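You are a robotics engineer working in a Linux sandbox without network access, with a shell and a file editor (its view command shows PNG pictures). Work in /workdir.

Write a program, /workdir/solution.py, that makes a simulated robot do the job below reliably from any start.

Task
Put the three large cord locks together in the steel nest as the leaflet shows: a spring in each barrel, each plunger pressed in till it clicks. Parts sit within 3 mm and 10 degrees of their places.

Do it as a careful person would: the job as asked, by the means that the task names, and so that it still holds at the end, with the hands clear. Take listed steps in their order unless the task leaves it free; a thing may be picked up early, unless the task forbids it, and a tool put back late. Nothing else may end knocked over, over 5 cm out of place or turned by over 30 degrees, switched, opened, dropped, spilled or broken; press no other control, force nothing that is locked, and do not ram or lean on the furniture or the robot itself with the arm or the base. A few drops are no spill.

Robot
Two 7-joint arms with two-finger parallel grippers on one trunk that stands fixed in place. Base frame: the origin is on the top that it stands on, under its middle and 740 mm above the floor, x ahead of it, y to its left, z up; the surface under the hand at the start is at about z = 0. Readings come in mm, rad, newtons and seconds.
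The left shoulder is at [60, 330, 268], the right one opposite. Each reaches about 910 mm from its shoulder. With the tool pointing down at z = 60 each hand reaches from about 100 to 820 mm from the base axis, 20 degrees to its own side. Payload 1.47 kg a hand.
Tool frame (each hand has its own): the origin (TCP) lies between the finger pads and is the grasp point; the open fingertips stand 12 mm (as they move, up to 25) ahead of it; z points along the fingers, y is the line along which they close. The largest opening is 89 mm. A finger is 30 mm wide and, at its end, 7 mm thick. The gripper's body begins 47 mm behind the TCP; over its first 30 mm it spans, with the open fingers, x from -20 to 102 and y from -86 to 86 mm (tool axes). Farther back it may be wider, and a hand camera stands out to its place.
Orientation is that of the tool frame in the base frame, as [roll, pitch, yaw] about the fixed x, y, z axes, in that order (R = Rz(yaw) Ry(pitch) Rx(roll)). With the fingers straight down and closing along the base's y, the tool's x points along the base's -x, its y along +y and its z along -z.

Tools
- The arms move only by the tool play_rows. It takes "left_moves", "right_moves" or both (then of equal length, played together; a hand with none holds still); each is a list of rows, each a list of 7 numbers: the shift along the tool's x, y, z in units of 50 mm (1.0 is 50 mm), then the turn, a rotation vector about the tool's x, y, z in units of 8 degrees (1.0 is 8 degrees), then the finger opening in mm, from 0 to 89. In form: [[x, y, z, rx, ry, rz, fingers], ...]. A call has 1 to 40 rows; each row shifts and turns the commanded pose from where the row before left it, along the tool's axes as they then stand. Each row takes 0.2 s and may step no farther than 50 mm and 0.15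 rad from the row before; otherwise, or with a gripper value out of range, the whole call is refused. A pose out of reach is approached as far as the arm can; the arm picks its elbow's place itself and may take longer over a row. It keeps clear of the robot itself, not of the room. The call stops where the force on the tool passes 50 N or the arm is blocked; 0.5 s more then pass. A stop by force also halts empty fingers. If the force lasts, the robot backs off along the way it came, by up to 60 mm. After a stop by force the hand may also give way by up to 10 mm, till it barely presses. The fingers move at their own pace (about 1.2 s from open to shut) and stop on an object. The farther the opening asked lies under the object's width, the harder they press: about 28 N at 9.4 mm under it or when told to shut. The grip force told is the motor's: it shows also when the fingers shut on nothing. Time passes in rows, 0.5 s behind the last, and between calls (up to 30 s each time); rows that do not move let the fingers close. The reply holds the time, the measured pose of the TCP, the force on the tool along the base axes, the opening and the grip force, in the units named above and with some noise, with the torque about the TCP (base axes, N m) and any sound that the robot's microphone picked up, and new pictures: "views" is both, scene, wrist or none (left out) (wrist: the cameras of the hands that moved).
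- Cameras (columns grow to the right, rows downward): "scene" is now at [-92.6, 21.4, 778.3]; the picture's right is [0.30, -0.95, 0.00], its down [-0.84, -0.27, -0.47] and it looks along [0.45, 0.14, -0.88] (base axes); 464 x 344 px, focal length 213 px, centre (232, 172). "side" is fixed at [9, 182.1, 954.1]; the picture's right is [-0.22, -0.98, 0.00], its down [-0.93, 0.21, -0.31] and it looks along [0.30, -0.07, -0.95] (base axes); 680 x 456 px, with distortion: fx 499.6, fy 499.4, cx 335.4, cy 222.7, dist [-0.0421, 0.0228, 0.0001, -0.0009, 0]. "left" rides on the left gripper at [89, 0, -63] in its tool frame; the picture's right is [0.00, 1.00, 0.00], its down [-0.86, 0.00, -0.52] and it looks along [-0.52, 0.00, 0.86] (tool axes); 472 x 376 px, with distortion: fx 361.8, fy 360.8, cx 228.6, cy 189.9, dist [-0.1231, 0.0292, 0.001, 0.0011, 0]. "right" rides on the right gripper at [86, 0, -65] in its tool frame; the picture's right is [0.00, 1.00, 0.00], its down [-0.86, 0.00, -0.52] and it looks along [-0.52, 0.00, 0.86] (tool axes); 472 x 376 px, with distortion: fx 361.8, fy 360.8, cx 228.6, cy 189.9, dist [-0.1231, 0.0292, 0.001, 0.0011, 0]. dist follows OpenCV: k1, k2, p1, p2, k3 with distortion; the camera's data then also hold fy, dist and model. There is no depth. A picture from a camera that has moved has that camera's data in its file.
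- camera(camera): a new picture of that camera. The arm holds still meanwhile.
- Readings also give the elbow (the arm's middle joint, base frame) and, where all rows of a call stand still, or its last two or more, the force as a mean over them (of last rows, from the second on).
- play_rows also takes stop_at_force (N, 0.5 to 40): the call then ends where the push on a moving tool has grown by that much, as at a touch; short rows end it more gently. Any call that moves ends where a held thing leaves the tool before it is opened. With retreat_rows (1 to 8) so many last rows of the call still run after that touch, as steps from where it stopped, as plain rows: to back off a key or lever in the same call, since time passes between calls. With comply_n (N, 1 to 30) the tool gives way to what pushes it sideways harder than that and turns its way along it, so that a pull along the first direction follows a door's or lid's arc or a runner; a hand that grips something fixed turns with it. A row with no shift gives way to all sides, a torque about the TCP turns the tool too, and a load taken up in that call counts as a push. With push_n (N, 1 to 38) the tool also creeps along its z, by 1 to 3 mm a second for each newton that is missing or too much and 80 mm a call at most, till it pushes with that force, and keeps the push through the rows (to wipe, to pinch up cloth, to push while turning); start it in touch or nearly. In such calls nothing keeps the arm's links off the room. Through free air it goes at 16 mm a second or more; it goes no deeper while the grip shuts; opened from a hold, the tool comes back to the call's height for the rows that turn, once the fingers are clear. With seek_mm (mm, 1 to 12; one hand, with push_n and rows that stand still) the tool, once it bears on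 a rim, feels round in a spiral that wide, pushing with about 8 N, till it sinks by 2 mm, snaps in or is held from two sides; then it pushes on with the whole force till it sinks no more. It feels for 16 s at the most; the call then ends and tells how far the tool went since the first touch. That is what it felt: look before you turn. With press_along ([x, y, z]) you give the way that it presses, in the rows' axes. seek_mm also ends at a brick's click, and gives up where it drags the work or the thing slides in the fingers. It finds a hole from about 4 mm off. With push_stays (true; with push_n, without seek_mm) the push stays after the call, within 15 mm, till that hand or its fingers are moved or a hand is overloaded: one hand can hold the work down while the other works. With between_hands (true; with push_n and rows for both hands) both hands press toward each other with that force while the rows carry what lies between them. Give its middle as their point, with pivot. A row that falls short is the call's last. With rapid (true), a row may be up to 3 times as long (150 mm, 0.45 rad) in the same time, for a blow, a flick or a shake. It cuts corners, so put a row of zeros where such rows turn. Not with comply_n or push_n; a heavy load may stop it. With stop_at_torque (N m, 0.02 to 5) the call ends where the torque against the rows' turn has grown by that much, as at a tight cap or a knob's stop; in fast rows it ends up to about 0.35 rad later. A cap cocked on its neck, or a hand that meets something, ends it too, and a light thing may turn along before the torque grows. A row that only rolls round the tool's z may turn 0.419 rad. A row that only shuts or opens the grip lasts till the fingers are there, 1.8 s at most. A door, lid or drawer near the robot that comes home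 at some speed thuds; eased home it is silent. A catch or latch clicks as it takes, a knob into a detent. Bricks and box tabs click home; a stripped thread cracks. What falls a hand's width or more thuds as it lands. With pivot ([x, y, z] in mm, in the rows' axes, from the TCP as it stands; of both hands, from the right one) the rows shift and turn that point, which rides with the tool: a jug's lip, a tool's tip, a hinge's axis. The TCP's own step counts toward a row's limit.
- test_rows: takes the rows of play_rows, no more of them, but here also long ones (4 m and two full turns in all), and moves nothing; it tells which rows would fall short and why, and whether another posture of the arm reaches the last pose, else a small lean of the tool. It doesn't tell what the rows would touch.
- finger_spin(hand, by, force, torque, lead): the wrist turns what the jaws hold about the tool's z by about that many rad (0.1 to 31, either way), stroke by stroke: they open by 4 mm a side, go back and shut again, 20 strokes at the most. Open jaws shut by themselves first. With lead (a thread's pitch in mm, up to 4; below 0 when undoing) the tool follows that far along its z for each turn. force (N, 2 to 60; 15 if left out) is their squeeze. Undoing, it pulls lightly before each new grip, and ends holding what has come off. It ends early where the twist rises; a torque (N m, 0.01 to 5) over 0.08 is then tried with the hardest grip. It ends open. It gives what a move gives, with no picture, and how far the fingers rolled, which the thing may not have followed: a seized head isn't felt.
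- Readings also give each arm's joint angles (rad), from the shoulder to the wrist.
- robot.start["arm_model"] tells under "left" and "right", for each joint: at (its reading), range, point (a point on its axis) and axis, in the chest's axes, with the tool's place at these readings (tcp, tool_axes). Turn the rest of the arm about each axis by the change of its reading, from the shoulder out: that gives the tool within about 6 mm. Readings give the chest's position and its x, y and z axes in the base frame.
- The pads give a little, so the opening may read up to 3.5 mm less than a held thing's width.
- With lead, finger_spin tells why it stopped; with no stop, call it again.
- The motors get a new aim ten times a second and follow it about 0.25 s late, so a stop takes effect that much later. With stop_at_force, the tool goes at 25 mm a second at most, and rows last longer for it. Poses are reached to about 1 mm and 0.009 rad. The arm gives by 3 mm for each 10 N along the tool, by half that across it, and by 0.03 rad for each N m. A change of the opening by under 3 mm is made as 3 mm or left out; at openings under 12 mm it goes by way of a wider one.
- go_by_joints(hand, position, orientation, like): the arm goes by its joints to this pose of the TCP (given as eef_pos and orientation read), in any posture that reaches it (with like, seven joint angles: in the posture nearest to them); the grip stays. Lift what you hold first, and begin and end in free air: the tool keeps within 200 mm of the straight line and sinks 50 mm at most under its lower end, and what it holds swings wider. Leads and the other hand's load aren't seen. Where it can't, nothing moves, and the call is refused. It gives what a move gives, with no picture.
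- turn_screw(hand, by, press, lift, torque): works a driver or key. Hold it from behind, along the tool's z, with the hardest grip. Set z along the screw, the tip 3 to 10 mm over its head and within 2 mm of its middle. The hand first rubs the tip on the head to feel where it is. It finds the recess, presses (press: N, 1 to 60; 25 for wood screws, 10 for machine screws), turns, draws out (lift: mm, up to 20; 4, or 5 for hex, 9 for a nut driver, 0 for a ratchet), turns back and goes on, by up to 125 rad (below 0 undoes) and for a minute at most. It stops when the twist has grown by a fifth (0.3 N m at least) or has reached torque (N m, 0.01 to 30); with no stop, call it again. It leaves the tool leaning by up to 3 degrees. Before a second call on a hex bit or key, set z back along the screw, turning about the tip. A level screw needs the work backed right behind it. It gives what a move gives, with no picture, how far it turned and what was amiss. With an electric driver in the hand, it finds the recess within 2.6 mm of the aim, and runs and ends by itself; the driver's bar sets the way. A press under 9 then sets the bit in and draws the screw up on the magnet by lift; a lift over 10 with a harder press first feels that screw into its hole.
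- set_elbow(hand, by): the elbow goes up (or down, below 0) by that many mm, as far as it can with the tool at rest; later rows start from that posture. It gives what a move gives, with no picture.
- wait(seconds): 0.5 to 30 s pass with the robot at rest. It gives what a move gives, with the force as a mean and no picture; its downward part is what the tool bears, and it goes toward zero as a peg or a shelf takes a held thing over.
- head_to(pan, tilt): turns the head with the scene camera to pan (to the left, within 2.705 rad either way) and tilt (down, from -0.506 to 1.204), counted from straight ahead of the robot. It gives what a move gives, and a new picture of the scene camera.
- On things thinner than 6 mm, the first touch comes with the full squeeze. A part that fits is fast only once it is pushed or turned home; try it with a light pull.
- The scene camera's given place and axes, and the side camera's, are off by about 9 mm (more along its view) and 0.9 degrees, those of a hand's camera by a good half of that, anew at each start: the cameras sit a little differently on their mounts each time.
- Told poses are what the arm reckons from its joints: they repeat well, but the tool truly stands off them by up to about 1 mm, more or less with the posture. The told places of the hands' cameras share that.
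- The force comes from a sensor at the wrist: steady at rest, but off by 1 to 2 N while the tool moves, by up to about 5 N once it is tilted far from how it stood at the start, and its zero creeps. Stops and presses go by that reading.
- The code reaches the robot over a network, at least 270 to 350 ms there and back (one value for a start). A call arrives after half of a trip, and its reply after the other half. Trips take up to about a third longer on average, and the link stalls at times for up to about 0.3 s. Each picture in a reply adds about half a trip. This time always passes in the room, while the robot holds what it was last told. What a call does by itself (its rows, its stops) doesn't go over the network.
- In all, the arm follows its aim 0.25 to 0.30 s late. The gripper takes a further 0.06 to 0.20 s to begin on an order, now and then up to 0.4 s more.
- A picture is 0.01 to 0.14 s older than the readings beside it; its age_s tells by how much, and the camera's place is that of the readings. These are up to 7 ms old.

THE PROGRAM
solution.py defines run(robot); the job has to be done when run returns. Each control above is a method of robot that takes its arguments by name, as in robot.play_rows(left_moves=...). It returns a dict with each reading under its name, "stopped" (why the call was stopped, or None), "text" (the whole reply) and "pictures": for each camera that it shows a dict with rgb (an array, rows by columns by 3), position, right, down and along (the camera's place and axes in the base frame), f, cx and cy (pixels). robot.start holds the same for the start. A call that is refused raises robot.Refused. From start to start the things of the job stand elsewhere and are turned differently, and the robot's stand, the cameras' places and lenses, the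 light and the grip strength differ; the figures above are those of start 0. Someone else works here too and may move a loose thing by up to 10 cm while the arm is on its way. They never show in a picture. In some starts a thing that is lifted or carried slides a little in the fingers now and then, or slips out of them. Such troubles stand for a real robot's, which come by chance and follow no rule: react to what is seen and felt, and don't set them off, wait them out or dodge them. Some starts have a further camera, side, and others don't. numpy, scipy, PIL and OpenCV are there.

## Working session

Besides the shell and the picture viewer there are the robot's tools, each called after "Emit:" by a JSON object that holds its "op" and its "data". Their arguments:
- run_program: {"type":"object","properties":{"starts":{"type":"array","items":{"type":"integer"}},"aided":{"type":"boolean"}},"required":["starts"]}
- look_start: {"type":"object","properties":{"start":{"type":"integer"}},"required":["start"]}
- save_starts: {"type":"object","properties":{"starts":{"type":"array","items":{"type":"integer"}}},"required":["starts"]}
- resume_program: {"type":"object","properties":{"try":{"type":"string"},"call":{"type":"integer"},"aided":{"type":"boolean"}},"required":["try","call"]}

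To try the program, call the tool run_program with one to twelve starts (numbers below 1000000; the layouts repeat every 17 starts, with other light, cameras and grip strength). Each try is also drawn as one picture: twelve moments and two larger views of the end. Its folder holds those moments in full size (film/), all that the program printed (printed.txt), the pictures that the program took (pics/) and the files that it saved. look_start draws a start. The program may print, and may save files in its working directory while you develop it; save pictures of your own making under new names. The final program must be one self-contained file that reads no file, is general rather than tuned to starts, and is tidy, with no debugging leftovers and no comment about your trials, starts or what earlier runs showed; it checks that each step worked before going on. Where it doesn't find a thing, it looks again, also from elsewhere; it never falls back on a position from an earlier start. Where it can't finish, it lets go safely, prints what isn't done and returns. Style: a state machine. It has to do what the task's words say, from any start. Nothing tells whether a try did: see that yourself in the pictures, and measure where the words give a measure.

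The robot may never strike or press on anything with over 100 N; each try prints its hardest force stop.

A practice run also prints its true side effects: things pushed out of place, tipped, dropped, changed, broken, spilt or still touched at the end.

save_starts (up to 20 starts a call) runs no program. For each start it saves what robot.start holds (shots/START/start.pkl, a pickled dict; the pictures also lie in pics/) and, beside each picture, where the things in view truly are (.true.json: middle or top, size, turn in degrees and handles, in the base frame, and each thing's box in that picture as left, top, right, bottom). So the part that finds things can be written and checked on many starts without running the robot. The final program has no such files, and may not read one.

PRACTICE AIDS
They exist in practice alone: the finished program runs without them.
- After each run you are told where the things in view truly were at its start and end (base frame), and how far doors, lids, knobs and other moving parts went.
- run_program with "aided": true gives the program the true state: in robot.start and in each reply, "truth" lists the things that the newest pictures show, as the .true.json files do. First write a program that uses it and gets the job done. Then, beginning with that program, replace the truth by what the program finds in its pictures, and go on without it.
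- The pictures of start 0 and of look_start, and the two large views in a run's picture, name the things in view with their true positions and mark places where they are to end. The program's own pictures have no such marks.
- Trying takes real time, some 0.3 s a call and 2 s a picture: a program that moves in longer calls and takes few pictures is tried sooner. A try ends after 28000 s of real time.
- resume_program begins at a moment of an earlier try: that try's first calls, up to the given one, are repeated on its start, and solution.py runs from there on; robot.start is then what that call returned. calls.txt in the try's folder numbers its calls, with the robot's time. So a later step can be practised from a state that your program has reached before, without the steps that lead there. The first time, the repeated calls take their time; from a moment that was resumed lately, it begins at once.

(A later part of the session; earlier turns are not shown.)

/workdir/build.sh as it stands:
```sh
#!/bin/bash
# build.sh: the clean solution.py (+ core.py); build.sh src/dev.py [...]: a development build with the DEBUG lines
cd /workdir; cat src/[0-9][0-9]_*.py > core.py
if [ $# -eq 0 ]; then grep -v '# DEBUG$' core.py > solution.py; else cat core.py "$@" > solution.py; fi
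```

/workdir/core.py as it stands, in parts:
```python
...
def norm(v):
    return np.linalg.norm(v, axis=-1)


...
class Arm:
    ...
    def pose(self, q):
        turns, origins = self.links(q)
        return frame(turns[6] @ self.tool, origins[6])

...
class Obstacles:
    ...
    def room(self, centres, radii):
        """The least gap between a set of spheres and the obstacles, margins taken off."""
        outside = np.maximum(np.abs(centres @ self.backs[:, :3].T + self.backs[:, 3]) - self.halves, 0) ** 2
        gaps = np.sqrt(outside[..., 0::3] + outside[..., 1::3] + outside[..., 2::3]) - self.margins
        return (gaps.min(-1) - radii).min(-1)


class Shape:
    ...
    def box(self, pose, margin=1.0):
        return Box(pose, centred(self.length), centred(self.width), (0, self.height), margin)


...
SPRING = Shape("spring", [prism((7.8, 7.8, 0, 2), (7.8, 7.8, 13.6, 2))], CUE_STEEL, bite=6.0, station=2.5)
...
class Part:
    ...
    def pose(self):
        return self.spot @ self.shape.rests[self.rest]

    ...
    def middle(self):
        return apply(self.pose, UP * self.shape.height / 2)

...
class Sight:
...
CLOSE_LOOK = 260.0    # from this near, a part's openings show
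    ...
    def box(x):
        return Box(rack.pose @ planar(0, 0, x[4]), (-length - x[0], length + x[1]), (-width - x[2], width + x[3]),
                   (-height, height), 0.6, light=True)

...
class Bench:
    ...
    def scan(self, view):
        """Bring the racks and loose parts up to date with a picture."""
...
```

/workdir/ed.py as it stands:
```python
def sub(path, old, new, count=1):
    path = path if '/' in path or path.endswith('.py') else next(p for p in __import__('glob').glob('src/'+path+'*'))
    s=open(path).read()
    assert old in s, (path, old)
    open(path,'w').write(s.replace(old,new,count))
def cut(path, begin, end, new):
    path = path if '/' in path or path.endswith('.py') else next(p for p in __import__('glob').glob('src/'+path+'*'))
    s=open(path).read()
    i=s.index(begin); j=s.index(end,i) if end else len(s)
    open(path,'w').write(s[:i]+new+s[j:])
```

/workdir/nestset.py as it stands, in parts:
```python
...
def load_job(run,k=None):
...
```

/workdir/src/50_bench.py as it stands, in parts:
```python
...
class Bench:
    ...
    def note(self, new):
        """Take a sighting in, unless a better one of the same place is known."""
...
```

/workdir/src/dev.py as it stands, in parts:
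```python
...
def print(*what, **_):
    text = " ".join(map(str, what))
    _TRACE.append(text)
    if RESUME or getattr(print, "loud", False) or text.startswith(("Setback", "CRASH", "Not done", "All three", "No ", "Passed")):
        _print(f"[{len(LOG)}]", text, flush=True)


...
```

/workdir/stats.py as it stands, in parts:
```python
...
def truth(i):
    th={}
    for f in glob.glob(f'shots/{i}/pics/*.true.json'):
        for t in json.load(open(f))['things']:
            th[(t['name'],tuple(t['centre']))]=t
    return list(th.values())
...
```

```bash
cd /workdir; grep -n "^==\|loose\|Setback\|Passed" runs/043_start220/trace.txt | awk -F: '$1<8 || $1>95' | cut -c1-420 | head -90; echo; grep -n "approach\|loose\|Setback\|Passed" runs/043_start237/trace.txt | cut -c1-420
```

```text
1:== locate call 0 t=0
2:== survey call 2 t=3
3:   loose: barrel (upright) at (443, -3); barrel (upright) at (131, -116); spring (flat) at (174, -297); plunger (flat) at (367, -324); plunger (flat) at (231, -497); spring (upright) at (324, -527); plunger (flat) at (168, -303); spring (upright) at (371, -174); barrel (upright) at (208, -250); spring (upright) at (383, -259) puzzles [[342.0, -374.0, 7.0], [434.0, -92.0, 7.0]]
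4:== approach call 21 t=39 left barrel (upright) at (208, -250) cost 2.0/0.9 tilt 20 pocket 0
5:== take call 24 t=47
7:== carry call 28 t=55
97:== carry call 190 t=349
98:Setback in carry: the plunger cannot be brought to its place
99:== recover call 190 t=349
100:== carry call 191 t=350
101:== set_down call 193 t=353
103:== approach call 198 t=363 right plunger (flat) at (218, -224) cost 1.5/0.3 tilt 63 pocket 1
104:== take call 201 t=366
106:== carry call 207 t=379
109:== insert call 211 t=386
111:== leave_in_place call 213 t=393
112:== press call 216 t=396
118:== sweep call 226 t=412
119:== search call 226 t=412
120:== sweep call 229 t=417
121:== search call 229 t=417
122:== sweep call 231 t=421
123:== search call 231 t=421
124:Passed over in search: no hand can look at (695, -74)
125:== sweep call 231 t=421
126:== search call 231 t=421
127:== sweep call 233 t=424
128:== search call 233 t=424
129:== sweep call 235 t=428
130:== search call 235 t=428
131:== sweep call 237 t=432
132:== search call 237 t=432
133:Passed over in search: no hand can look at (-30, -326)
134:== sweep call 237 t=432
135:== search call 237 t=432
136:== sweep call 239 t=435
137:== search call 239 t=435
138:== sweep call 242 t=441
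139:== search call 242 t=441
140:== sweep call 244 t=444
141:== search call 244 t=444
142:== sweep call 248 t=452
143:== search call 248 t=452
144:== sweep call 250 t=456
145:== search call 250 t=456
146:== sweep call 252 t=458
147:== search call 252 t=458
148:== sweep call 256 t=470
149:== search call 256 t=470
150:Passed over in search: no hand can look at (538, -89)
151:== sweep call 256 t=470
152:== search call 256 t=470
153:== sweep call 259 t=474
154:== search call 259 t=474
155:== sweep call 262 t=480
156:== search call 262 t=480
157:== sweep call 264 t=483
158:== search call 264 t=483
159:== sweep call 266 t=487
160:== search call 266 t=487
161:== sweep call 269 t=492
162:== search call 269 t=492
163:== sweep call 274 t=501
164:== search call 274 t=501
165:== sweep call 279 t=510
166:== search call 279 t=510
167:== sweep call 282 t=519
168:== search call 282 t=519
169:== sweep call 287 t=528
170:== search call 287 t=528
171:Passed over in search: no hand can look at (572, -535)
172:== sweep call 287 t=528
173:== search call 287 t=528
175:== put_away call 287 t=528
176:== withdraw call 287 t=528

3:   loose: barrel (upright) at (130, -117); barrel (upright) at (441, -5); plunger (flat) at (367, -325); plunger (flat) at (230, -498); spring (upright) at (323, -529); plunger (flat) at (168, -304); spring (upright) at (371, -174); barrel (upright) at (207, -250); spring (upright) at (382, -260) puzzles [[419.0, -110.0, 7.0]]
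4:== approach call 21 t=40 left barrel (upright) at (207, -250) cost 2.0/0.9 tilt 20 pocket 0
15:== approach call 37 t=71 left barrel (upright) at (130, -117) cost 0.4/0.0 tilt 0 pocket 1
26:== approach call 54 t=100 left barrel (upright) at (441, -5) cost 0.5/0.0 tilt 0 pocket 2
37:== approach call 70 t=131 left spring (upright) at (371, -174) cost 0.2/0.0 tilt 0 pocket 0
47:== approach call 87 t=159 left spring (upright) at (382, -260) cost 0.4/0.0 tilt 0 pocket 1
57:== approach call 104 t=187 right spring (upright) at (323, -529) cost 1.3/0.0 tilt 0 pocket 2
67:== approach call 123 t=222 left plunger (flat) at (367, -325) cost 4.8/0.9 tilt 20 STAGED pocket 0
73:== approach call 142 t=262 right plunger (flat) at (218, -225) cost 2.7/0.3 tilt 63 pocket 0
89:== approach call 172 t=319 right plunger (flat) at (168, -303) cost 2.0/0.0 tilt 55 pocket 1
93:Setback in carry: the plunger cannot be brought to its place
98:== approach call 191 t=353 right plunger (flat) at (218, -225) cost 1.2/0.3 tilt 63 pocket 1
113:== approach call 219 t=399 right plunger (flat) at (230, -498) cost 0.7/0.0 tilt 55 pocket 2
```

View /workdir/runs/043_start220/film.png

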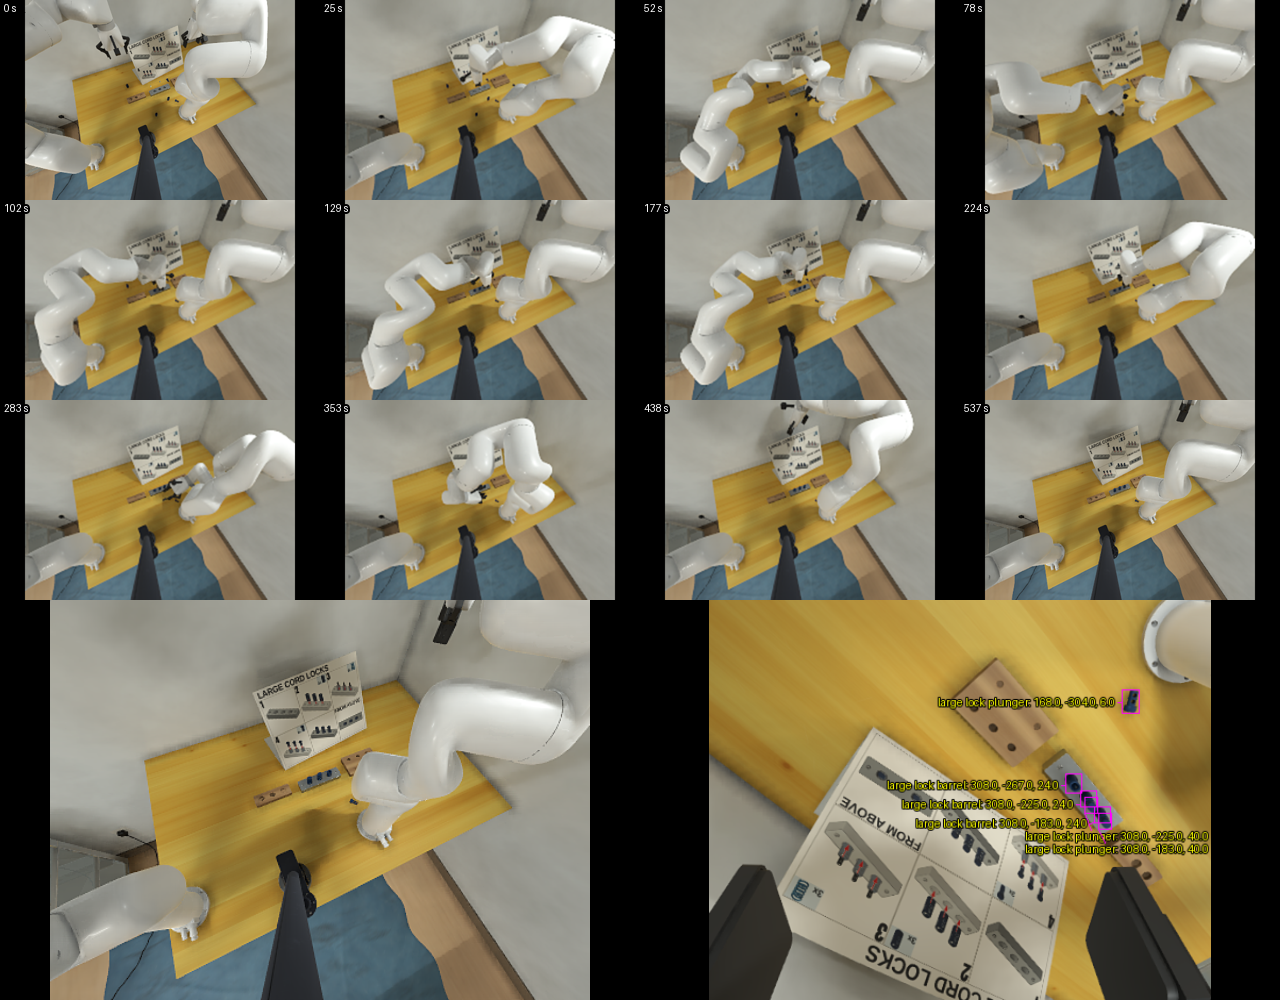

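```bash
cd /workdir && cat src/50_bench.py && cat src/40_find.py
```

```text
# ---------------------------------------------------------------- what is known of the bench

class Bench:
    """The room, the nest with what is in it, the racks, the leaflet and the loose parts."""
    PLAN_REACH, PLAN_STEP = 600, 2

    def __init__(self, nest, extent):
        self.nest, self.extent, self.plan_origin = nest, extent, nest
        self.leaflet, self.racks, self.loose = None, [], []
        self.puzzles = []             # places where something showed that was not made out
        self.rack_plan = np.zeros((2 * self.PLAN_REACH // self.PLAN_STEP + 1,) * 2, np.uint8)
        self.crowded = set()          # the pockets in which a loose spring may stand
        self.stacks = [{}, {}, {}]    # for each pocket: shape -> pose in the nest's frame

    def pocket(self, index, z=POCKET_FLOOR):
        return self.nest @ shift((index - 1) * POCKET_PITCH, 0, z)

    def fitted(self):
        """Shape and pose of each part that shows in the nest."""
        return [(shape, self.nest @ pose)
                for stack in self.stacks for shape, pose in stack.items() if shape is not SPRING]

    def nest_boxes(self):
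        return ([Box(self.nest, centred(NEST_LENGTH), centred(NEST_WIDTH), (0, NEST_TOP), 0.5)]
                + [shape.box(pose, 0.5) for shape, pose in self.fitted()])

    def blocks(self):
        return [self.nest_boxes()[0], *self.racks]

    def dark_solids(self):
        """What a dark part shows badly against: the pockets and the other parts."""
        return [*(apply(self.pocket(index, NEST_TOP), POCKET_RIM) for index in range(3)),
                *(solid for shape, pose in self.fitted() for solid in shape.at(pose)),
                *(solid for part in self.loose for solid in part.solids)]

    def boxes(self, without=None):
        """All obstacles but a part, and no margin on the block under that part.

        The table stands in a corner, with walls behind it and at its right end.
        """
        _, right, back = self.extent
        wide, high = centred(3000), (0, 2000)
        boxes = [TABLE, *TRUNK, Box(self.nest, (right, right + 500), wide, high, 20),
                 Box(self.nest, wide, (back, back + 500), high, 20)]
        if self.leaflet is None:
            return boxes + [Box(self.nest, centred(800), (90, back), (0, LEAFLET_HEIGHT), 10)]
        blocks = [box.with_margin(-0.5) if without and without.spot[2, 3] > 0 and box.spans(without.middle) else box
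                  for box in self.blocks()]
        return (boxes + leaflet_panels(self.leaflet) + blocks + self.nest_boxes()[1:]
                + [part.shape.box(part.pose) for part in self.loose if part is not without])

    def on_table(self, points, border=25):
        x, y, _ = np.moveaxis(apply(inv(self.nest), points), -1, 0)
        left, right, back = self.extent
        return (x > left + border) & (x < right - border) & (np.abs(y) < back - border)

    def covers(self, view):
        """The solids that may hide loose parts in a picture and whose own colours mean nothing."""
        panels = [box.corners for box in leaflet_panels(self.leaflet)]
        lowest = (-np.inf, -np.inf, self.nest[2, 3] + NEST_TOP)
        return [*view.finger_solids(), *view.robot_solids, *view.load_solids, np.vstack(panels),
                *(np.maximum(solid, lowest) for shape, pose in self.fitted() for solid in shape.at(pose))]

    def update_racks(self, view, hidden, covers):
        brown = cv2.GaussianBlur(view.tones[..., 0] + 3 * view.tones[..., 1], (0, 0), 1)
        votes = np.where(brown > 0.3, 1.0, -1.0) * ~(hidden | (view.tones[..., 0] > 0.65))
        foot, top = (grid(self.plan_origin, self.PLAN_REACH, self.PLAN_STEP, z) for z in (2, RACK_TOP - 2))
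        near = self.on_table(foot) & (norm(foot - view.pose[:3, 3]) < 1.8 * view.pose[2, 3])
        both = np.minimum(view.sample(votes, foot), view.sample(votes, top)) * near
        self.rack_plan[both > 0.5], self.rack_plan[both < -0.5] = 1, 0
        clean = cv2.morphologyEx(self.rack_plan, cv2.MORPH_CLOSE, np.ones((3, 3), np.uint8))
        clean = cv2.morphologyEx(clean, cv2.MORPH_OPEN, np.ones((7, 7), np.uint8))
        known, self.racks = self.racks, []
        for contour in cv2.findContours(clean, cv2.RETR_EXTERNAL, cv2.CHAIN_APPROX_SIMPLE)[0]:
            centre, size, angle = cv2.minAreaRect(contour * self.PLAN_STEP - self.PLAN_REACH)
            if size[0] * size[1] < 900:
                continue
            spot = self.plan_origin @ planar(*centre, rad(angle))
            rack = Box(spot, centred(size[0]), centred(size[1]), (0, RACK_TOP), 3.5, light=True)
            for old in known:
                if old.margin < rack.margin and norm(old.corners[:, None] - rack.corners).min(0).max() < 7:
                    rack = old
            if norm(rack.corners - view.pose[:3, 3]).min() < CLOSE_LOOK:
                rack = fit_rack(view, rack, brown, [*covers, *(solid for part in self.loose for solid in part.solids)])
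            self.racks.append(rack)

    def evidence(self, view, hidden):
        """+1 where a picture shows a loose part, -1 on bare table and 0 where it cannot tell."""
        blue, red, _ = view.tones.transpose(2, 0, 1)
        wood = (blue < 0.25).astype(np.float32)
        level = cv2.blur(blue * wood, (61, 61)) / (cv2.blur(wood, (61, 61)) + 1e-3)
        evidence = ramp(blue - level, 0.28, 0.12)
        racks = view.mask([rack.grown(rack.margin) for rack in self.racks], 2)
        evidence = np.where(racks, ramp(blue - red, 0.72, 0.15), evidence)
        nest = view.mask([self.blocks()[0].grown(0.7)], 3)
        evidence = np.where(nest, ramp(blue - red, 1.25, 0.15).clip(0), evidence)
        top = view.mask([apply(self.nest, NEST_RIM)]) & ~hidden
        if top.sum() > 1000:
            evidence = np.where(top & (evidence <= 0), coil_evidence(view, top, self.nest[:3, 3]), evidence)
        coarse = cv2.resize(np.dstack(np.meshgrid(*map(np.arange, view.size))).astype(np.float32), (60, 48))
        ground = view.on_level(coarse, 0)
        near = self.on_table(ground) & (norm(ground - view.pose[:3, 3]) < 2.2 * view.pose[2, 3])
        evidence *= ~hidden * cv2.resize(near.astype(np.uint8), tuple(view.size))
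        return np.where(ndimage.binary_fill_holes(evidence > 0) & (evidence < 0.5), 0.5, evidence)

    def floor_under(self, view, pixel):
        """The level of the block or the table on which a thing seen at this pixel rests."""
        tops = [(block.corners[:, 2].max(), block) for block in self.blocks()]
        return max((top for top, block in tops if block.spans(view.on_level(pixel, top + 2), 1)), default=0.0)

    def in_pocket(self, view, pixel):
        """Whether a pixel looks into one of the pockets."""
        place = view.on_level(pixel, NEST_TOP)
        return any((np.abs(apply(inv(self.pocket(index)), place)[:2]) < (11, 8)).all() for index in range(3))

    def on_nest(self):
        return [part for part in self.loose if self.blocks()[0].spans(part.middle)]

    def part_like(self, old):
        """The loose part of the same kind at about the place of an earlier sighting, or None."""
        part = min(self.loose, key=lambda part: norm(part.middle - old.middle), default=None)
        return part if part and part.shape is old.shape and norm(part.middle - old.middle) < 25 else None

    def scan(self, view):
        """Bring the racks and loose parts up to date with a picture."""
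        measure_nest(view, self)
        if view.pose[2, 3] < CLOSE_LOOK:
            self.leaflet = fit_leaflet([view], self.leaflet, (0.3, 2, 0.002))
        covers = self.covers(view)
        hidden = view.mask(covers, 4)
        nest = self.blocks()[0].grown(1.5)
        self.update_racks(view, hidden | view.mask([nest], 3), [*covers, nest])
        evidence = self.evidence(view, hidden)
        plastic = view.tones[..., 0] - view.tones[..., 1] - 0.3 * view.tones[..., 2] > 1.75
        open_ground, kept = evidence.copy(), []
        for part in self.loose:
            mask = view.mask(part.solids)
            cover, whole = evidence[mask], view.shows(np.vstack(part.solids), 0).all()
            if (cover < -0.5).sum() > 0.6 * max(len(cover), 20) and (whole or part.seen_from < 250):
                continue
            clear = whole and (cover != 0).mean() > 0.9
            closer = norm(view.pose[:3, 3] - part.middle) < max(0.9 * part.seen_from, 190)
            kept.append(part)
            if not (clear and closer) and (cover < -0.5).sum() < 0.25 * max(len(cover), 20):
                open_ground[view.mask(part.solids, 4)] = 0
        self.loose = kept
        self.puzzles = [place for place in self.puzzles
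                        if view.sample(evidence, place[None]) >= -0.5 or norm(place - view.pose[:3, 3]) >= CLOSE_LOOK]
        for _ in range(14):
            count, labels, stats, centres = cv2.connectedComponentsWithStats((open_ground > 0).astype(np.uint8))
            ground = view.on_level(centres[1:], 7)
            areas = stats[1:, 4] * (norm(ground - view.pose[:3, 3]) / view.focal[0]) ** 2
            if count == 1 or areas.max() < 12:
                break
            largest = areas.argmax()
            blob, part = labels == largest + 1, None
            shapes = (BARREL, PLUNGER) if plastic[blob].mean() > 0.15 else (SPRING,)
            if SPRING in shapes and self.in_pocket(view, centres[largest + 1]):
                open_ground[blob] = 0
                continue
            if 20 < areas.max() < (260 if SPRING in shapes else 2500):
                floor = self.floor_under(view, centres[largest + 1])
                filled, visible, part = identify(view, open_ground, blob, shapes, floor, covers)
            if part and filled > 0.6 and visible > 0.5:
                self.note(replace(part, seen_from=part.seen_from * (1 if visible > 0.8 else 3)))
                blob &= view.mask(part.solids, 2 + int(600 / part.seen_from))
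            elif all(norm(ground[largest] - other.middle) > 30 for other in self.loose):
                self.puzzles.append(ground[largest])
            open_ground[blob] = 0

    def note(self, new):
        """Take a sighting in, unless a better one of the same place is known."""
        reach = 9 if new.shape is SPRING else 22
        same = [old for old in self.loose
                if (old.shape is SPRING) == (new.shape is SPRING) and norm((old.middle - new.middle)[:2]) < reach]
        if any(new.seen_from > max(1.5 * old.seen_from, 330) for old in same):
            return
        self.loose = [old for old in self.loose if old not in same] + [new]


# ---------------------------------------------------------------- finding things

CLOSE_LOOK = 260.0    # from this near, a part's openings show


def ramp(values, middle, width):
    return np.clip((values - middle) / width, -1, 1)


def grid(origin, reach, step, z):
    """Points on a level square round a pose: rows run along its y and columns along its x."""
    x, y = np.meshgrid(*[np.arange(-reach, reach + 0.1, step)] * 2)
    return apply(origin, np.dstack([x, y, np.full_like(x, z)]))


def greyness(view):
    """+1 for steel or paper, -1 for wood and 0 where the robot hides the table."""
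    grey = ramp(view.tones[..., 0] - 1.5 * view.tones[..., 1], 0.5, 0.3)
    return grey * ~view.mask(view.robot_solids + view.finger_solids(), 3 if view.hand else 1)


def coil_gap(view, place):
    """A disc as wide in the picture as the gaps between the coils of a spring near a place."""
    size = 1 + 2 * round(1.3 * view.focal[0] / norm(place - view.pose[:3, 3]))
    return cv2.getStructuringElement(cv2.MORPH_ELLIPSE, (size, size))


def solid_coils(tint, gap):
    return cv2.morphologyEx(cv2.GaussianBlur(tint, (0, 0), 0.8), cv2.MORPH_CLOSE, gap)


def coil_evidence(view, steel, place):
    """+1 where a spring shows within a mask of steel, and -1 elsewhere. Glare is tinted too, but it is smooth."""
    gap, green = coil_gap(view, place), view.rgb[..., 1] + 12
    plain = steel & (view.rgb.max(2) < 245)
    level = np.median(view.tint[plain if plain.any() else steel])
    grain = 5 / cv2.blur(green, (9, 9))
    tinted = ramp(solid_coils(np.where(steel, view.tint, level), gap), level + 0.04 + grain, 0.02)
    return np.minimum(tinted, ramp(cv2.dilate(green, gap) / cv2.erode(green, gap), 1.1, 0.02))


def find_oblong(views, origin, reach, step, z, inner, outer, yaws):
    """The best places for a grey oblong (x and y ranges) that has wood round it as far as `outer`, with scores."""
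    points = grid(origin, reach, step, z)
    layers = np.array([view.sample(greyness(view), points) for view in views])
    plan = (layers.sum(0) / np.maximum((layers != 0).sum(0), 1)).astype(np.float32)
    best, best_yaw = np.full(plan.shape, -1.0), np.zeros(plan.shape)
    for yaw in yaws:
        x, y, _ = np.moveaxis(grid(planar(0, 0, -yaw), step * math.ceil(np.abs(outer).max() / step + 4), step, 0), 2, 0)
        inside, near = ((x > xs[0]) & (x < xs[1]) & (y > ys[0]) & (y < ys[1]) for xs, ys in (inner, outer))
        ring = near & ~inside
        score = cv2.filter2D(plan, -1, (inside / inside.sum() - ring / ring.sum()) / 2, borderType=cv2.BORDER_CONSTANT)
        best_yaw[score > best] = yaw
        best = np.maximum(best, score)
    found = []
    for _ in range(3):
        cell = np.unravel_index(best.argmax(), best.shape)
        found.append((best[cell], planar(*points[cell][:2], yaw_of(origin) + best_yaw[cell])))
        best[norm(points - points[cell]) < 80] = -1
    return found


def find_nest(views, origin, reach, step):
    """Likely poses of the nest, each with its y pointing away from the robot."""
    inner, outer = ((centred(NEST_LENGTH + more), centred(NEST_WIDTH + more)) for more in (0, 36))
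    found = find_oblong(views, origin, reach, step, NEST_TOP, inner, outer, np.radians(np.arange(0, 180, 4)))
    return [(score, pose if pose[:3, 1] @ pose[:3, 3] > 0 else pose @ planar(0, 0, np.pi)) for score, pose in found]


def table_extent(views, nest):
    """How far the wood is seen to reach from the nest: to the left, to the right and to the back."""
    step, reach = 10, 1100
    points = grid(nest, reach, step, 0)
    wood, other = (np.sum([sign * view.sample(greyness(view), points) > 0.6 for view in views], 0) for sign in (-1, 1))
    _, labels = cv2.connectedComponents(
        cv2.morphologyEx((wood > other).astype(np.uint8), cv2.MORPH_OPEN, np.ones((3, 3), np.uint8)))
    middle = reach // step
    table = np.isin(labels, [k for k in np.unique(labels[middle - 35:middle + 35, middle - 45:middle + 45]) if k])
    columns, rows = (np.nonzero(table.sum(axis) >= 6)[0] * step - reach for axis in (0, 1))
    return columns.min(), columns.max(), rows.max()


def find_leaflet(views, nest):
    """The pose of the leaflet's front foot behind the nest, or None."""
    inner, outer = (centred(LEAFLET_WIDTH), (0, 20)), (centred(LEAFLET_WIDTH + 120), (-20, 20))
    yaws = np.radians(np.arange(-30, 31, 2))
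    score, rough = find_oblong(views, nest @ shift(y=170), 450, 3, 0, inner, outer, yaws)[0]
    return fit_leaflet(views, rough, (15, 5, 0.04)) if score > 0.45 else None


def fit_leaflet(views, rough, spread):
    """The leaflet's pose with its front foot laid on the pictures' edges, if enough of them show."""
    panel = corners(centred(LEAFLET_WIDTH), [0], [0, 60]) @ rot_x(-LEAFLET_LEAN).T
    sights = [Sight(view, CUE_STEEL, lambda x, view=view: [apply(inv(view.pose) @ rough @ planar(*x), panel)],
                    lambda x, view=view: [apply(inv(view.pose), solid) for solid in view.finger_solids()])
              for view in views]
    fine = fit(sights, np.zeros(3), spread, (12, 8, 4, 2))
    return rough @ planar(*fine) if sum(sight.hits for sight in sights) > 50 else rough


def fit_rack(view, rack, brown, blockers):
    """A rack's box with its sides laid on the picture's edges, if enough of them show."""
    to_camera, (length, width, height) = inv(view.pose), rack.half

    def box(x):
        return Box(rack.pose @ planar(0, 0, x[4]), (-length - x[0], length + x[1]), (-width - x[2], width + x[3]),
                   (-height, height), 0.6, light=True)

    hidden = [apply(to_camera, solid) for solid in blockers]
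    sight = Sight(view, 60 * brown, lambda x: [apply(to_camera, box(x).corners)], lambda x: hidden)
    x = fit([sight], np.zeros(5), (2, 2, 2, 2, 0.01), (10, 6, 3, 2))
    return box(x) if sight.hits > 40 and sight.match > 0.5 else rack


def part_sights(view, shape, pose, parameters, blockers, behind=(), cue=None):
    """A part's outline and then those of its openings that face the camera; `pose` maps parameters to its pose.

    The outline is left out where it runs in front of the solids `behind`, against which it would show badly.
    """
    to_camera = inv(view.pose)
    hidden, dark = ([apply(to_camera, solid) for solid in solids] for solids in (blockers, behind))
    cue = shape.cue if cue is None else cue
    sights = [Sight(view, cue, lambda x: shape.at(to_camera @ pose(x)), lambda x: hidden + dark)]
    eye = apply(inv(pose(np.zeros(parameters))), view.pose[:3, 3])
    rims = [rim for rim, facing in shape.openings if unit(eye - rim.mean(0)) @ facing > 0.3]
    if rims and norm(eye) < CLOSE_LOOK:
        sights.append(Sight(view, CUE_HOLLOW, lambda x: [apply(to_camera @ pose(x), rim) for rim in rims],
                            lambda x: hidden, weight=2.0, contrast=6.0))
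    return sights


def settle(view, part, blockers):
    """Lay a resting part's outlines on the picture's edges; gives the part and how much of each was found."""
    rest, cue = part.shape.rests[part.rest], None
    if part.shape is SPRING and part.spot[2, 3] > 0:
        cue = 200 * solid_coils(view.tint, coil_gap(view, part.middle))
    sights = part_sights(view, part.shape, lambda x: part.spot @ planar(*x) @ rest, 3, blockers, cue=cue)
    distance = norm(view.pose[:3, 3] - part.middle)
    wide = 1.5 + 400 / distance
    x = fit(sights, np.zeros(3), (3, 3, 0.3), (wide, 0.7 * wide, 2, 1.5))
    return replace(part, spot=part.spot @ planar(*x), seen_from=distance), [sight.match for sight in sights]


def right_way_round(view, barrel, blockers):
    """Tell by a barrel's openings what its outline does not: which end is the mouth, and just how it is turned."""
    def turned(degrees):
        return settle(view, replace(barrel, spot=barrel.spot @ planar(0, 0, rad(degrees))), blockers)

    if barrel.lying:
        return max(map(turned, (0, 180)), key=lambda result: sum(result[1][1:]))[0]
    upright, found = max(map(turned, (0, -16, 16, -32, 32)), key=lambda result: sum(result[1]))
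    inverted, rival = settle(view, replace(upright, rest="inverted"), blockers)
    return inverted if sum(rival[1:]) > sum(found[1:]) + 0.15 else upright


def guesses(shapes, close):
    """The ways that such parts may rest, with weights for the usual ones. Rare ones count only from close by."""
    weights = {BARREL: {"upright": 1.0, "flat": 0.95, "edge": 0.95}, SPRING: {"upright": 1.0, "flat": 0.93},
               PLUNGER: {"flat": 1.0, "edge": 0.95, "inverted": 0.88, "upright": 0.85}}
    for shape in shapes:
        for rest, weight in weights[shape].items():
            if weight < 0.9 and not close:
                continue
            span = 360 if shape is PLUNGER and rest in ("flat", "edge") else 180
            for yaw in range(0, 1 if (shape, rest) == (SPRING, "upright") else span, 15):
                yield shape, rest, rad(yaw), weight


def identify(view, evidence, blob, shapes, floor, blockers):
    """The resting part that best explains a blob. Evidence is +1 on parts, -1 on bare table and 0 where hidden."""
    if SPRING in shapes:    # thin coils blur into the ground, so that they show too small
        grown = cv2.dilate(np.float32(evidence * blob), None)
        blob = (grown > 0) & ((evidence < 0) | blob)
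        evidence = np.where(blob, grown, evidence)
    rows, columns = np.nonzero(blob)
    centre, slack = np.array([columns.mean(), rows.mean()]), 4 + int(0.3 * max(np.ptp(rows), np.ptp(columns)))
    pad = 200 + slack
    padded = np.pad(evidence * ((evidence < 0) | blob), pad).astype(np.float32)
    best = {}
    for shape, rest, yaw, weight in guesses(shapes, norm(view.on_level(centre, 7) - view.pose[:3, 3]) < CLOSE_LOOK):
        level = Part(shape, rest, shift(z=floor)).middle[2]
        part = Part(shape, rest, planar(*view.on_level(centre, level)[:2], yaw, floor))
        mask = view.mask(part.solids).astype(np.uint8)
        x, y, w, h = cv2.boundingRect(mask)
        if w:
            window = padded[y + 200:y + h + pad + slack, x + 200:x + w + pad + slack]
            scores = cv2.matchTemplate(window, mask[y:y + h, x:x + w].astype(np.float32), cv2.TM_CCORR)
            _, score, _, offset = cv2.minMaxLoc(scores)
            if score * weight > best.get((shape, rest), (0,))[0]:
                spot = planar(*view.on_level(centre + offset - slack, level)[:2], yaw, floor)
                best[shape, rest] = score * weight, weight, replace(part, spot=spot)
    top, results = max((score for score, _, _ in best.values()), default=0), []
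    for score, weight, part in best.values():
        if score > 0.8 * top:
            part, (match, *_) = settle(view, part, blockers)
            cover = padded[pad:-pad, pad:-pad][view.mask(part.solids)]
            hits, misses = cover.clip(0, 1).sum(), -cover.clip(-1, 0).sum()
            results.append((weight * (hits / (evidence[blob].sum() + misses) + 0.3 * match),
                            hits / max(hits + misses, 1), (hits + misses) / max(len(cover), 1), part))
    _, filled, visible, part = max(results, key=lambda result: result[0], default=(0, 0, 0, None))
    if part and part.shape is BARREL and part.seen_from < CLOSE_LOOK:
        part = right_way_round(view, part, blockers)
    return filled, visible, part
```

```bash
cd /workdir && cat > t63.py <<'E'
from nestset import *
run='runs/043_start220'
snaps=pickle.load(open(run+'/snaps.pkl','rb')); last=None
for k in snaps:
    j=load_job(run,k) if k else None
    if j and j.bench:
        s='; '.join(f'{p} {p.seen_from:.0f}' for p in j.bench.loose if p.middle[0]<200 and p.middle[1]<-270)
        if s!=last: print(k,snaps[k][0],s); last=s
E
python3 t63.py; grep -h "loose" runs/043_start217/trace.txt runs/043_start242/trace.txt
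```

```text
2 survey 
21 choose spring (flat) at (174, -297) 545; plunger (flat) at (168, -303) 296
24 take spring (flat) at (174, -297) 545; plunger (flat) at (168, -303) 126
145 set_down spring (flat) at (174, -297) 545; plunger (flat) at (169, -303) 167
229 choose spring (flat) at (174, -297) 545; plunger (flat) at (168, -304) 188
   loose: barrel (upright) at (437, 483); plunger (flat) at (465, -77); spring (flat) at (177, 33); spring (upright) at (267, -170); spring (upright) at (268, -146); spring (upright) at (417, -151); plunger (flat) at (436, 44); barrel (inverted) at (490, 74); plunger (flat) at (266, 171) puzzles [[489.0, 75.0, 7.0], [546.0, -12.0, 7.0], [533.0, -1.0, 7.0]]
   loose: plunger (flat) at (206, -12); barrel (upright) at (179, 124); spring (flat) at (179, 121); barrel (upright) at (163, -186); plunger (flat) at (192, -271); spring (upright) at (179, -332); barrel (upright) at (356, -184); plunger (flat) at (201, -160); spring (upright) at (166, -100); spring (upright) at (307, -251) puzzles [[357.0, -194.0, 7.0]]
```

```bash
cd /workdir && cp core.py /tmp/core_before.py && python3 - <<'E'
from ed import *
sub('50','''            clear = whole and (cover != 0).mean() > 0.9
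            closer = norm(view.pose[:3, 3] - part.middle) < max(0.9 * part.seen_from, 190)
            kept.append(part)
''','''            clear, distance = whole and (cover != 0).mean() > 0.9, norm(view.pose[:3, 3] - part.middle)
            if clear and distance < min(0.65 * part.seen_from, CLOSE_LOOK):
                continue    # from afar its very kind may have been mistaken, so it is made out anew
            closer = distance < max(0.9 * part.seen_from, 190)
            kept.append(part)
''')
E
./build.sh; cat > t64.py <<'E'
"""Replays the logged pictures through scan from each snapshot, and lists the parts that result."""
from nestset import *
import json
def look(job,h,pic):
    h.call=lambda *a,**k:{'pictures':{h.side:pic}}
    return h.look()
out={}
for run in sys.argv[2:]:
    start,log=pickle.load(open(run+'/log.pkl','rb')); snaps=pickle.load(open(run+'/snaps.pkl','rb')); keys=sorted(snaps)
    for k,k2 in zip(keys,keys[1:]):
        if snaps[k][0] in('locate','survey','carry'): continue
        cams=[i for i in range(k,k2) if log[i][0]=='camera']
        if not cams: continue
        job=load_job(run,k)
        if not any(p.seen_from>200 for p in job.bench.loose): continue
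        i=cams[0]
        for n,a,r in log[k:i+1]:
            if not isinstance(r,str): job.hands[0].readings.update(r)
        h=job.hands[log[i][1]['camera']=='right']
        job.bench.scan(look(job,h,log[i][2]['pictures'][h.side]))
        out[f'{run[5:]} {i+1}']=sorted(map(str,job.bench.loose))+[f'puzzle {p[0]:.0f},{p[1]:.0f}' for p in job.bench.puzzles]
json.dump(out,open(sys.argv[1],'w'))
E
R="$(ls -d runs/043_* runs/040_* runs/038_*)"; time (SRC=/tmp/core_before.py timeout 560 python3 t64.py /tmp/o1.json $R & timeout 560 python3 t64.py /tmp/o2.json $R; wait); python3 - <<'E'
import json
a,b=(json.load(open(f'/tmp/o{k}.json')) for k in (1,2)); print(len(a),len(b))
for k in a:
    if set(a[k])!=set(b[k]): print(k,'gone',set(a[k])-set(b[k]),'new',set(b[k])-set(a[k]))
E
```

```text
554 554
038_start107 68 gone {'spring (flat) at (445, 341)'} new set()
038_start107 85 gone {'spring (flat) at (248, 438)'} new set()
038_start108 23 gone {'spring (upright) at (321, -170)'} new set()
038_start108 41 gone {'spring (upright) at (321, -170)'} new set()
038_start108 44 gone {'spring (upright) at (321, -170)'} new set()
043_start216 116 gone {'spring (upright) at (449, -154)'} new {'puzzle 450,-159'}
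043_start217 76 gone {'spring (flat) at (177, 33)'} new set()
043_start219 38 gone {'spring (upright) at (332, -219)'} new set()
043_start219 56 gone {'spring (upright) at (332, -219)'} new set()
043_start219 134 gone {'spring (upright) at (332, -219)'} new set()
043_start219 151 gone {'spring (upright) at (332, -219)'} new set()
043_start219 171 gone {'spring (upright) at (332, -219)'} new set()
043_start219 183 gone {'spring (upright) at (332, -219)'} new set()
043_start219 185 gone {'spring (upright) at (332, -219)'} new set()
043_start220 24 gone {'spring (flat) at (174, -297)'} new set()
043_start220 131 gone {'spring (flat) at (174, -297)'} new set()
043_start220 201 gone {'spring (flat) at (174, -297)'} new set()
043_start220 229 gone {'spring (flat) at (174, -297)'} new set()
043_start220 252 gone {'spring (flat) at (174, -297)'} new set()
043_start220 264 gone {'spring (flat) at (174, -297)'} new set()
043_start224 99 gone {'spring (upright) at (479, -385)'} new {'puzzle 481,-383'}
043_start242 58 gone {'spring (flat) at (179, 121)'} new set()
real	3m16.262s
user	6m0.088s
sys	0m19.077s
```

```bash
cd /workdir && cp bak/src_ctx11a/50_bench.py src/ && python3 - <<'E'
from ed import *
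cut('50','    def note(self, new):','        if any(new.seen_from > max','''    def note(self, new):
        """Take a sighting in, unless a better one of the same place is known."""
        def may_be_same(old):
            mistaken_from_afar = new.seen_from < min(0.65 * old.seen_from, CLOSE_LOOK)
            return mistaken_from_afar or (old.shape is SPRING) == (new.shape is SPRING)

        reach = 9 if new.shape is SPRING else 22
        same = [old for old in self.loose if may_be_same(old) and norm((old.middle - new.middle)[:2]) < reach]
''')
E
./build.sh; R="$(ls -d runs/043_* runs/040_* runs/038_*)"; A=$(echo $R | cut -d' ' -f1-11); B=$(echo $R | cut -d' ' -f12-); time (timeout 560 python3 t64.py /tmp/o2.json $A & timeout 560 python3 t64.py /tmp/o3.json $B; wait); python3 - <<'E'
import json
a,b,c=(json.load(open(f'/tmp/o{k}.json')) for k in (1,2,3)); b.update(c); print(len(a),len(b))
for k in a:
    if set(a[k])!=set(b[k]): print(k,'gone',set(a[k])-set(b[k]),'new',set(b[k])-set(a[k]))
E
grep -h loose runs/038_start10[78]/trace.txt
```

```text
554 554
038_start104 43 gone {'barrel (upright) at (306, -249)'} new set()
038_start107 68 gone {'spring (flat) at (445, 341)'} new set()
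038_start107 85 gone {'spring (flat) at (248, 438)'} new set()
038_start108 41 gone {'spring (upright) at (321, -170)'} new set()
038_start108 44 gone {'spring (upright) at (321, -170)'} new set()
043_start217 76 gone {'spring (flat) at (177, 33)'} new set()
043_start219 56 gone {'spring (upright) at (332, -219)'} new set()
043_start219 183 gone {'spring (upright) at (332, -219)'} new set()
043_start219 185 gone {'spring (upright) at (332, -219)'} new set()
043_start220 24 gone {'spring (flat) at (174, -297)'} new set()
043_start220 229 gone {'spring (flat) at (174, -297)'} new set()
043_start242 58 gone {'spring (flat) at (179, 121)'} new set()
   loose: barrel (upright) at (446, 340); barrel (upright) at (251, 439); spring (flat) at (248, 438); spring (upright) at (191, -83); plunger (flat) at (166, -41); spring (upright) at (260, 220); barrel (upright) at (192, 272); plunger (flat) at (194, 83); plunger (flat) at (299, 125); spring (upright) at (321, 198) puzzles [[291.0, -27.0, 7.0]]
   loose: spring (upright) at (570, -319); barrel (upright) at (415, -355); spring (upright) at (321, -170); plunger (flat) at (356, -23); barrel (upright) at (386, -102); barrel (upright) at (317, -167); plunger (flat) at (300, -231); spring (upright) at (397, -65); spring (upright) at (262, -106); plunger (flat) at (469, -97) puzzles []
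real	1m36.774s
user	2m55.010s
sys	0m7.454s
```

```bash
cd /workdir && grep -h "loose\|approach" runs/038_start104/trace.txt | head -8; python3 - <<'E'
import json
print(json.load(open('/tmp/o1.json'))['038_start104 43'])
from stats import *
for t in truth(2)+truth(19): print(t['name'],np.round(t['centre']))
E
```

```text
   loose: barrel (upright) at (196, -77); barrel (upright) at (306, -249); plunger (flat) at (610, -268); spring (upright) at (462, -356); spring (upright) at (520, -169); barrel (upright) at (360, -91); plunger (flat) at (374, -286); spring (upright) at (404, -119); plunger (flat) at (273, -121); spring (flat) at (303, -251) puzzles [[510.0, -236.0, 7.0]]
== approach call 20 t=39 left barrel (upright) at (360, -91) cost 0.1/0.0 tilt 0 pocket 0
== approach call 43 t=80 left barrel (upright) at (306, -249) cost 0.3/0.0 tilt 0 pocket 1
== approach call 64 t=114 left barrel (upright) at (196, -77) cost 0.3/0.0 tilt 0 pocket 2
== approach call 87 t=152 left spring (upright) at (404, -121) cost 0.3/0.0 tilt 0 pocket 0
== approach call 104 t=182 left spring (upright) at (518, -170) cost 0.4/0.0 tilt 0 pocket 1
== approach call 116 t=204 right spring (upright) at (461, -357) cost 1.1/0.0 tilt 0 pocket 1
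== approach call 137 t=243 right spring (flat) at (528, -129) cost 5.2/1.3 tilt 0 STAGED pocket 2
['barrel (upright) at (196, -77)', 'barrel (upright) at (306, -249)', 'plunger (flat) at (273, -121)', 'plunger (flat) at (374, -286)', 'plunger (flat) at (610, -268)', 'spring (flat) at (306, -246)', 'spring (upright) at (404, -120)', 'spring (upright) at (462, -356)', 'spring (upright) at (520, -169)', 'puzzle 510,-236']
large lock barrel [ 304. -249.   18.]
large lock spring [ 518. -169.    7.]
large lock barrel [360. -91.  18.]
large lock spring [ 460. -356.    7.]
large lock barrel [194. -78.  18.]
large lock plunger [ 374. -286.    6.]
large lock plunger [ 607. -268.    6.]
large lock plunger [ 273. -120.    6.]
leaflet [566.  -9. 133.]
plunger rack [ 518. -281.    9.]
barrel rack [250. -12.   9.]
large lock barrel [ 304. -250.   18.]
large lock spring [ 518. -169.    7.]
large lock barrel [360. -91.  18.]
large lock spring [ 460. -356.    7.]
large lock barrel [194. -78.  18.]
large lock spring [ 404. -120.    7.]
large lock plunger [ 374. -287.    6.]
large lock plunger [ 607. -268.    6.]
large lock plunger [ 273. -120.    6.]
leaflet [566.  -9. 133.]
plunger rack [ 518. -281.    9.]
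barrel rack [250. -12.   9.]
```

```bash
cd /workdir && grep -n "class Box" -A48 src/10_geom.py; grep -n "def box" -A6 src/25_shapes.py
```

```text
71:    def box(self, pose, margin=1.0):
72-        return Box(pose, centred(self.length), centred(self.width), (0, self.height), margin)
73-
74-
75-def barrel_openings():
76-    """The mouth, the two slots and the four cord holes: each one's rim and the way it faces."""
77-    slot = corners([9.75], (-1.5, 1.5), (20, 30))
```

```bash
cd /workdir && grep -n "^class Box" -A52 core.py
```

```text
311:class Box:
312-    """An obstacle, with the margin to keep from it. A light one gives way to a nudge."""
313-
314-    def __init__(self, pose, xs, ys, zs, margin, light=False):
315-        self.corners = apply(pose, corners(xs, ys, zs))
316-        self.pose = frame(pose[:3, :3], self.corners.mean(0))
317-        self.half, self.margin, self.light = np.ptp([xs, ys, zs], axis=1) / 2, margin, light
318-
319-    def with_margin(self, margin):
320-        return Box(self.pose, *np.c_[-self.half, self.half], margin)
321-
322-    def spans(self, point, border=0.0):
323-        """Whether a point lies over or under the box."""
324-        return (np.abs(apply(inv(self.pose), point)[:2]) < self.half[:2] - border).all()
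325-
326-    def grown(self, by):
327-        return apply(self.pose, corners(*np.c_[-self.half - by, self.half + by]))
328-
329-
330-def centred(size):
331-    return -size / 2, size / 2
332-
333-
334-class Obstacles:
335-    def __init__(self, boxes, spheres=np.zeros((0, 4))):
336-        backs = [inv(box.pose) for box in boxes] + [shift(*-sphere[:3]) for sphere in spheres]
337-        self.backs = np.vstack([back[:3] for back in backs])
338-        self.halves = np.vstack([[box.half for box in boxes], np.zeros((len(spheres), 3))]).ravel()
339-        self.margins = np.r_[[box.margin for box in boxes], spheres[:, 3]]
340-
341-    def room(self, centres, radii):
342-        """The least gap between a set of spheres and the obstacles, margins taken off."""
343-        outside = np.maximum(np.abs(centres @ self.backs[:, :3].T + self.backs[:, 3]) - self.halves, 0) ** 2
344-        gaps = np.sqrt(outside[..., 0::3] + outside[..., 1::3] + outside[..., 2::3]) - self.margins
345-        return (gaps.min(-1) - radii).min(-1)
346-
347-
348-class Shape:
349-    """A kind of part. Its frame has the foot at the origin, z up as assembled and x along the oval's length."""
350-
351-    def __init__(self, name, solids, cue, bite, station, slopes=(0, 0), openings=()):
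352-        self.name, self.solids, self.cue, self.openings = name, solids, cue, openings
353-        self.bite = bite          # how far the fingers reach down a standing part
354-        self.station = station    # how far from its top a lying part is pinched
355-        points = np.vstack(solids)
356-        self.length, self.width, self.height = np.ptp(points, axis=0)
357-        turns = {"upright": np.eye(3), "inverted": rot_x(np.pi),
358-                 "flat": rot_y(np.pi / 2 - slopes[0]) @ rot_z(np.pi / 2), "edge": rot_y(np.pi / 2 - slopes[1])}
359-        self.rests = {}
360-        for rest, turn in turns.items():
361-            middle = turn @ UP * self.height / 2
362-            self.rests[rest] = frame(turn, (-middle[0], -middle[1], -(points @ turn.T)[:, 2].min()))
363-
```

```bash
cd /workdir && python3 - <<'E'
from ed import *
cut('50','    def note(self, new):','        if any(new.seen_from > max','''    def note(self, new):
        """Take a sighting in, unless a better one of the same place is known. Blurred plastic can pass for a spring."""
        if new.shape is SPRING:
            if any(old.shape is not SPRING and old.encloses(new.middle) for old in self.loose):
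                return
            reach, rivals = 9, [old for old in self.loose if old.shape is SPRING]
        else:
            far = new.seen_from * 1.5 if new.seen_from < CLOSE_LOOK else math.inf
            reach, rivals = 22, [old for old in self.loose if old.shape is not SPRING or old.seen_from > far]
            self.loose = [old for old in self.loose if old.shape is not SPRING or not new.encloses(old.middle)]
        same = [old for old in rivals if norm((old.middle - new.middle)[:2]) < reach]
''')
E
grep -n "^class Part" -B2 -A42 src/25_shapes.py
```

```text
95-
96-@dataclass(eq=False)
97:class Part:
98-    """A loose part: how it rests and where. A lying part's top points along the x of its spot."""
99-    shape: Shape
100-    rest: str
101-    spot: np.ndarray
102-    seen_from: float = math.inf
103-
104-    @property
105-    def pose(self):
106-        return self.spot @ self.shape.rests[self.rest]
107-
108-    @property
109-    def solids(self):
110-        return self.shape.at(self.pose)
111-
112-    @property
113-    def middle(self):
114-        return apply(self.pose, UP * self.shape.height / 2)
115-
116-    @property
117-    def lying(self):
118-        return self.rest in ("flat", "edge")
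119-
120-    def __str__(self):
121-        return f"{self.shape.name} ({self.rest}) at ({self.spot[0, 3]:.0f}, {self.spot[1, 3]:.0f})"
122-
123-
124-TRUNK = [Box(np.eye(4), centred(104), centred(104), (0, 90), 5), Box(np.eye(4), (-115, 80), centred(56), (85, 112), 4),
125-         Box(np.eye(4), (-130, 22), centred(56), (112, 900), 15)]
126-ARM_FOOT = [prism((136, 136, 0, 2), (136, 136, 14, 2)), prism((110, 110, 0, 2), (110, 110, 230, 2))]
127-TABLE = Box(np.eye(4), centred(4000), centred(4000), (-500, 0), 0)
128-POCKET_RIM = oval(24.2, 17.7, 0)
129-NEST_RIM = oblong(NEST_LENGTH, NEST_WIDTH, NEST_TOP, 3.2)
130-
131-
132-def leaflet_panels(pose):
133-    """The strip along the folded card's front foot, on whose middle the pose lies, and the rest of its two sides."""
134-    back_lean = math.atan2(LEAFLET_DEPTH - LEAFLET_HEIGHT * math.tan(LEAFLET_LEAN), LEAFLET_HEIGHT)
135-    front, back = pose @ frame(rot_x(-LEAFLET_LEAN)), pose @ frame(rot_x(back_lean), (0, LEAFLET_DEPTH, 0))
136-    wide = centred(LEAFLET_WIDTH)
137-    return [Box(front, wide, (0, 1), (0, 40), 1, light=True),
138-            Box(front, wide, (0, 1), (40, LEAFLET_HEIGHT / math.cos(LEAFLET_LEAN)), 6),
139-            Box(back, wide, (0, 1), (0, LEAFLET_HEIGHT / math.cos(back_lean)), 6)]
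```

```bash
cd /workdir && cp bak/src_ctx11a/50_bench.py src/ && python3 - <<'E'
from ed import *
sub('50','''        self.loose = [old for old in self.loose if old not in same] + [new]
''','''        self.loose = [old for old in self.loose if old not in same] + [new]
        self.loose = [part for part in self.loose if part.shape is not SPRING or not self.within_plastic(part)]

    def within_plastic(self, spring):
        """Whether a spring was seen in a loose barrel's or plunger's place: blurred plastic can pass for coils."""
        boxes = [part.shape.box(part.pose, 0.5) for part in self.loose if part.shape is not SPRING]
        return bool(boxes) and Obstacles(boxes).room(spring.middle[None], 4 * (spring.seen_from > CLOSE_LOOK)) < 0
''')
E
./build.sh; python3 lint.py 120; R="$(ls -d runs/043_* runs/040_* runs/038_*)"; A=$(echo $R | cut -d' ' -f1-11); B=$(echo $R | cut -d' ' -f12-); time (timeout 560 python3 t64.py /tmp/o2.json $A & timeout 560 python3 t64.py /tmp/o3.json $B; wait); python3 - <<'E'
import json,collections
a,b,c=(json.load(open(f'/tmp/o{k}.json')) for k in (1,2,3)); b.update(c); print(len(a),len(b))
d=collections.defaultdict(list)
for k in a:
    if set(a[k])!=set(b[k]): d[k.split()[0],str(set(a[k])-set(b[k])),str(set(b[k])-set(a[k]))].append(k.split()[1])
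for k,v in d.items(): print(*k,v)
E
```

```text
unused local no_bias _hand
unused local no_bias _grasp
unused def __str__
unused local change_of_hands _grasp
undefined set() 2442 lines
554 554
038_start104 {'spring (flat) at (303, -251)'} set() ['23']
038_start104 {'spring (flat) at (306, -246)'} set() ['43']
038_start104 {'spring (flat) at (310, -248)'} set() ['46']
038_start105 {'spring (upright) at (381, -253)'} set() ['24']
038_start105 {'spring (flat) at (378, -254)'} set() ['39', '42', '57', '60', '75', '83', '104', '121', '138', '150', '155', '175', '185', '202', '230']
038_start107 {'spring (flat) at (248, 438)'} set() ['28', '82', '85']
038_start107 {'spring (upright) at (441, 342)', 'spring (flat) at (248, 438)'} set() ['39']
038_start107 {'spring (flat) at (248, 438)', 'spring (flat) at (445, 341)'} set() ['43', '48', '68']
038_start108 {'spring (upright) at (321, -170)'} set() ['23', '41', '44']
043_start217 {'spring (flat) at (177, 33)'} set() ['73', '76']
043_start219 {'spring (upright) at (332, -219)'} set() ['23', '38', '41', '56', '59', '77', '118', '120', '137', '151', '155', '183', '185']
043_start220 {'spring (flat) at (174, -297)'} set() ['24', '40', '44', '59', '63', '78', '81', '98', '117', '136', '155', '184', '201', '229', '239']
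043_start224 {'spring (upright) at (387, -251)'} set() ['59', '77', '80', '121', '123', '142', '172']
043_start242 {'spring (flat) at (179, 121)'} set() ['23', '40', '43', '55', '58']
real	1m38.174s
user	2m55.629s
sys	0m8.731s
```

```bash
cd /workdir && ./build.sh && cp -r src bak/src_ctx11b && cp solution.py bak/solution_ctx11b.py && grep -c DEBUG solution.py; grep -n "open(\|pickle\|truth" solution.py; md5sum solution.py
```

```text
0
e54827e11735665e0aa4df20f924dfe5  solution.py
```

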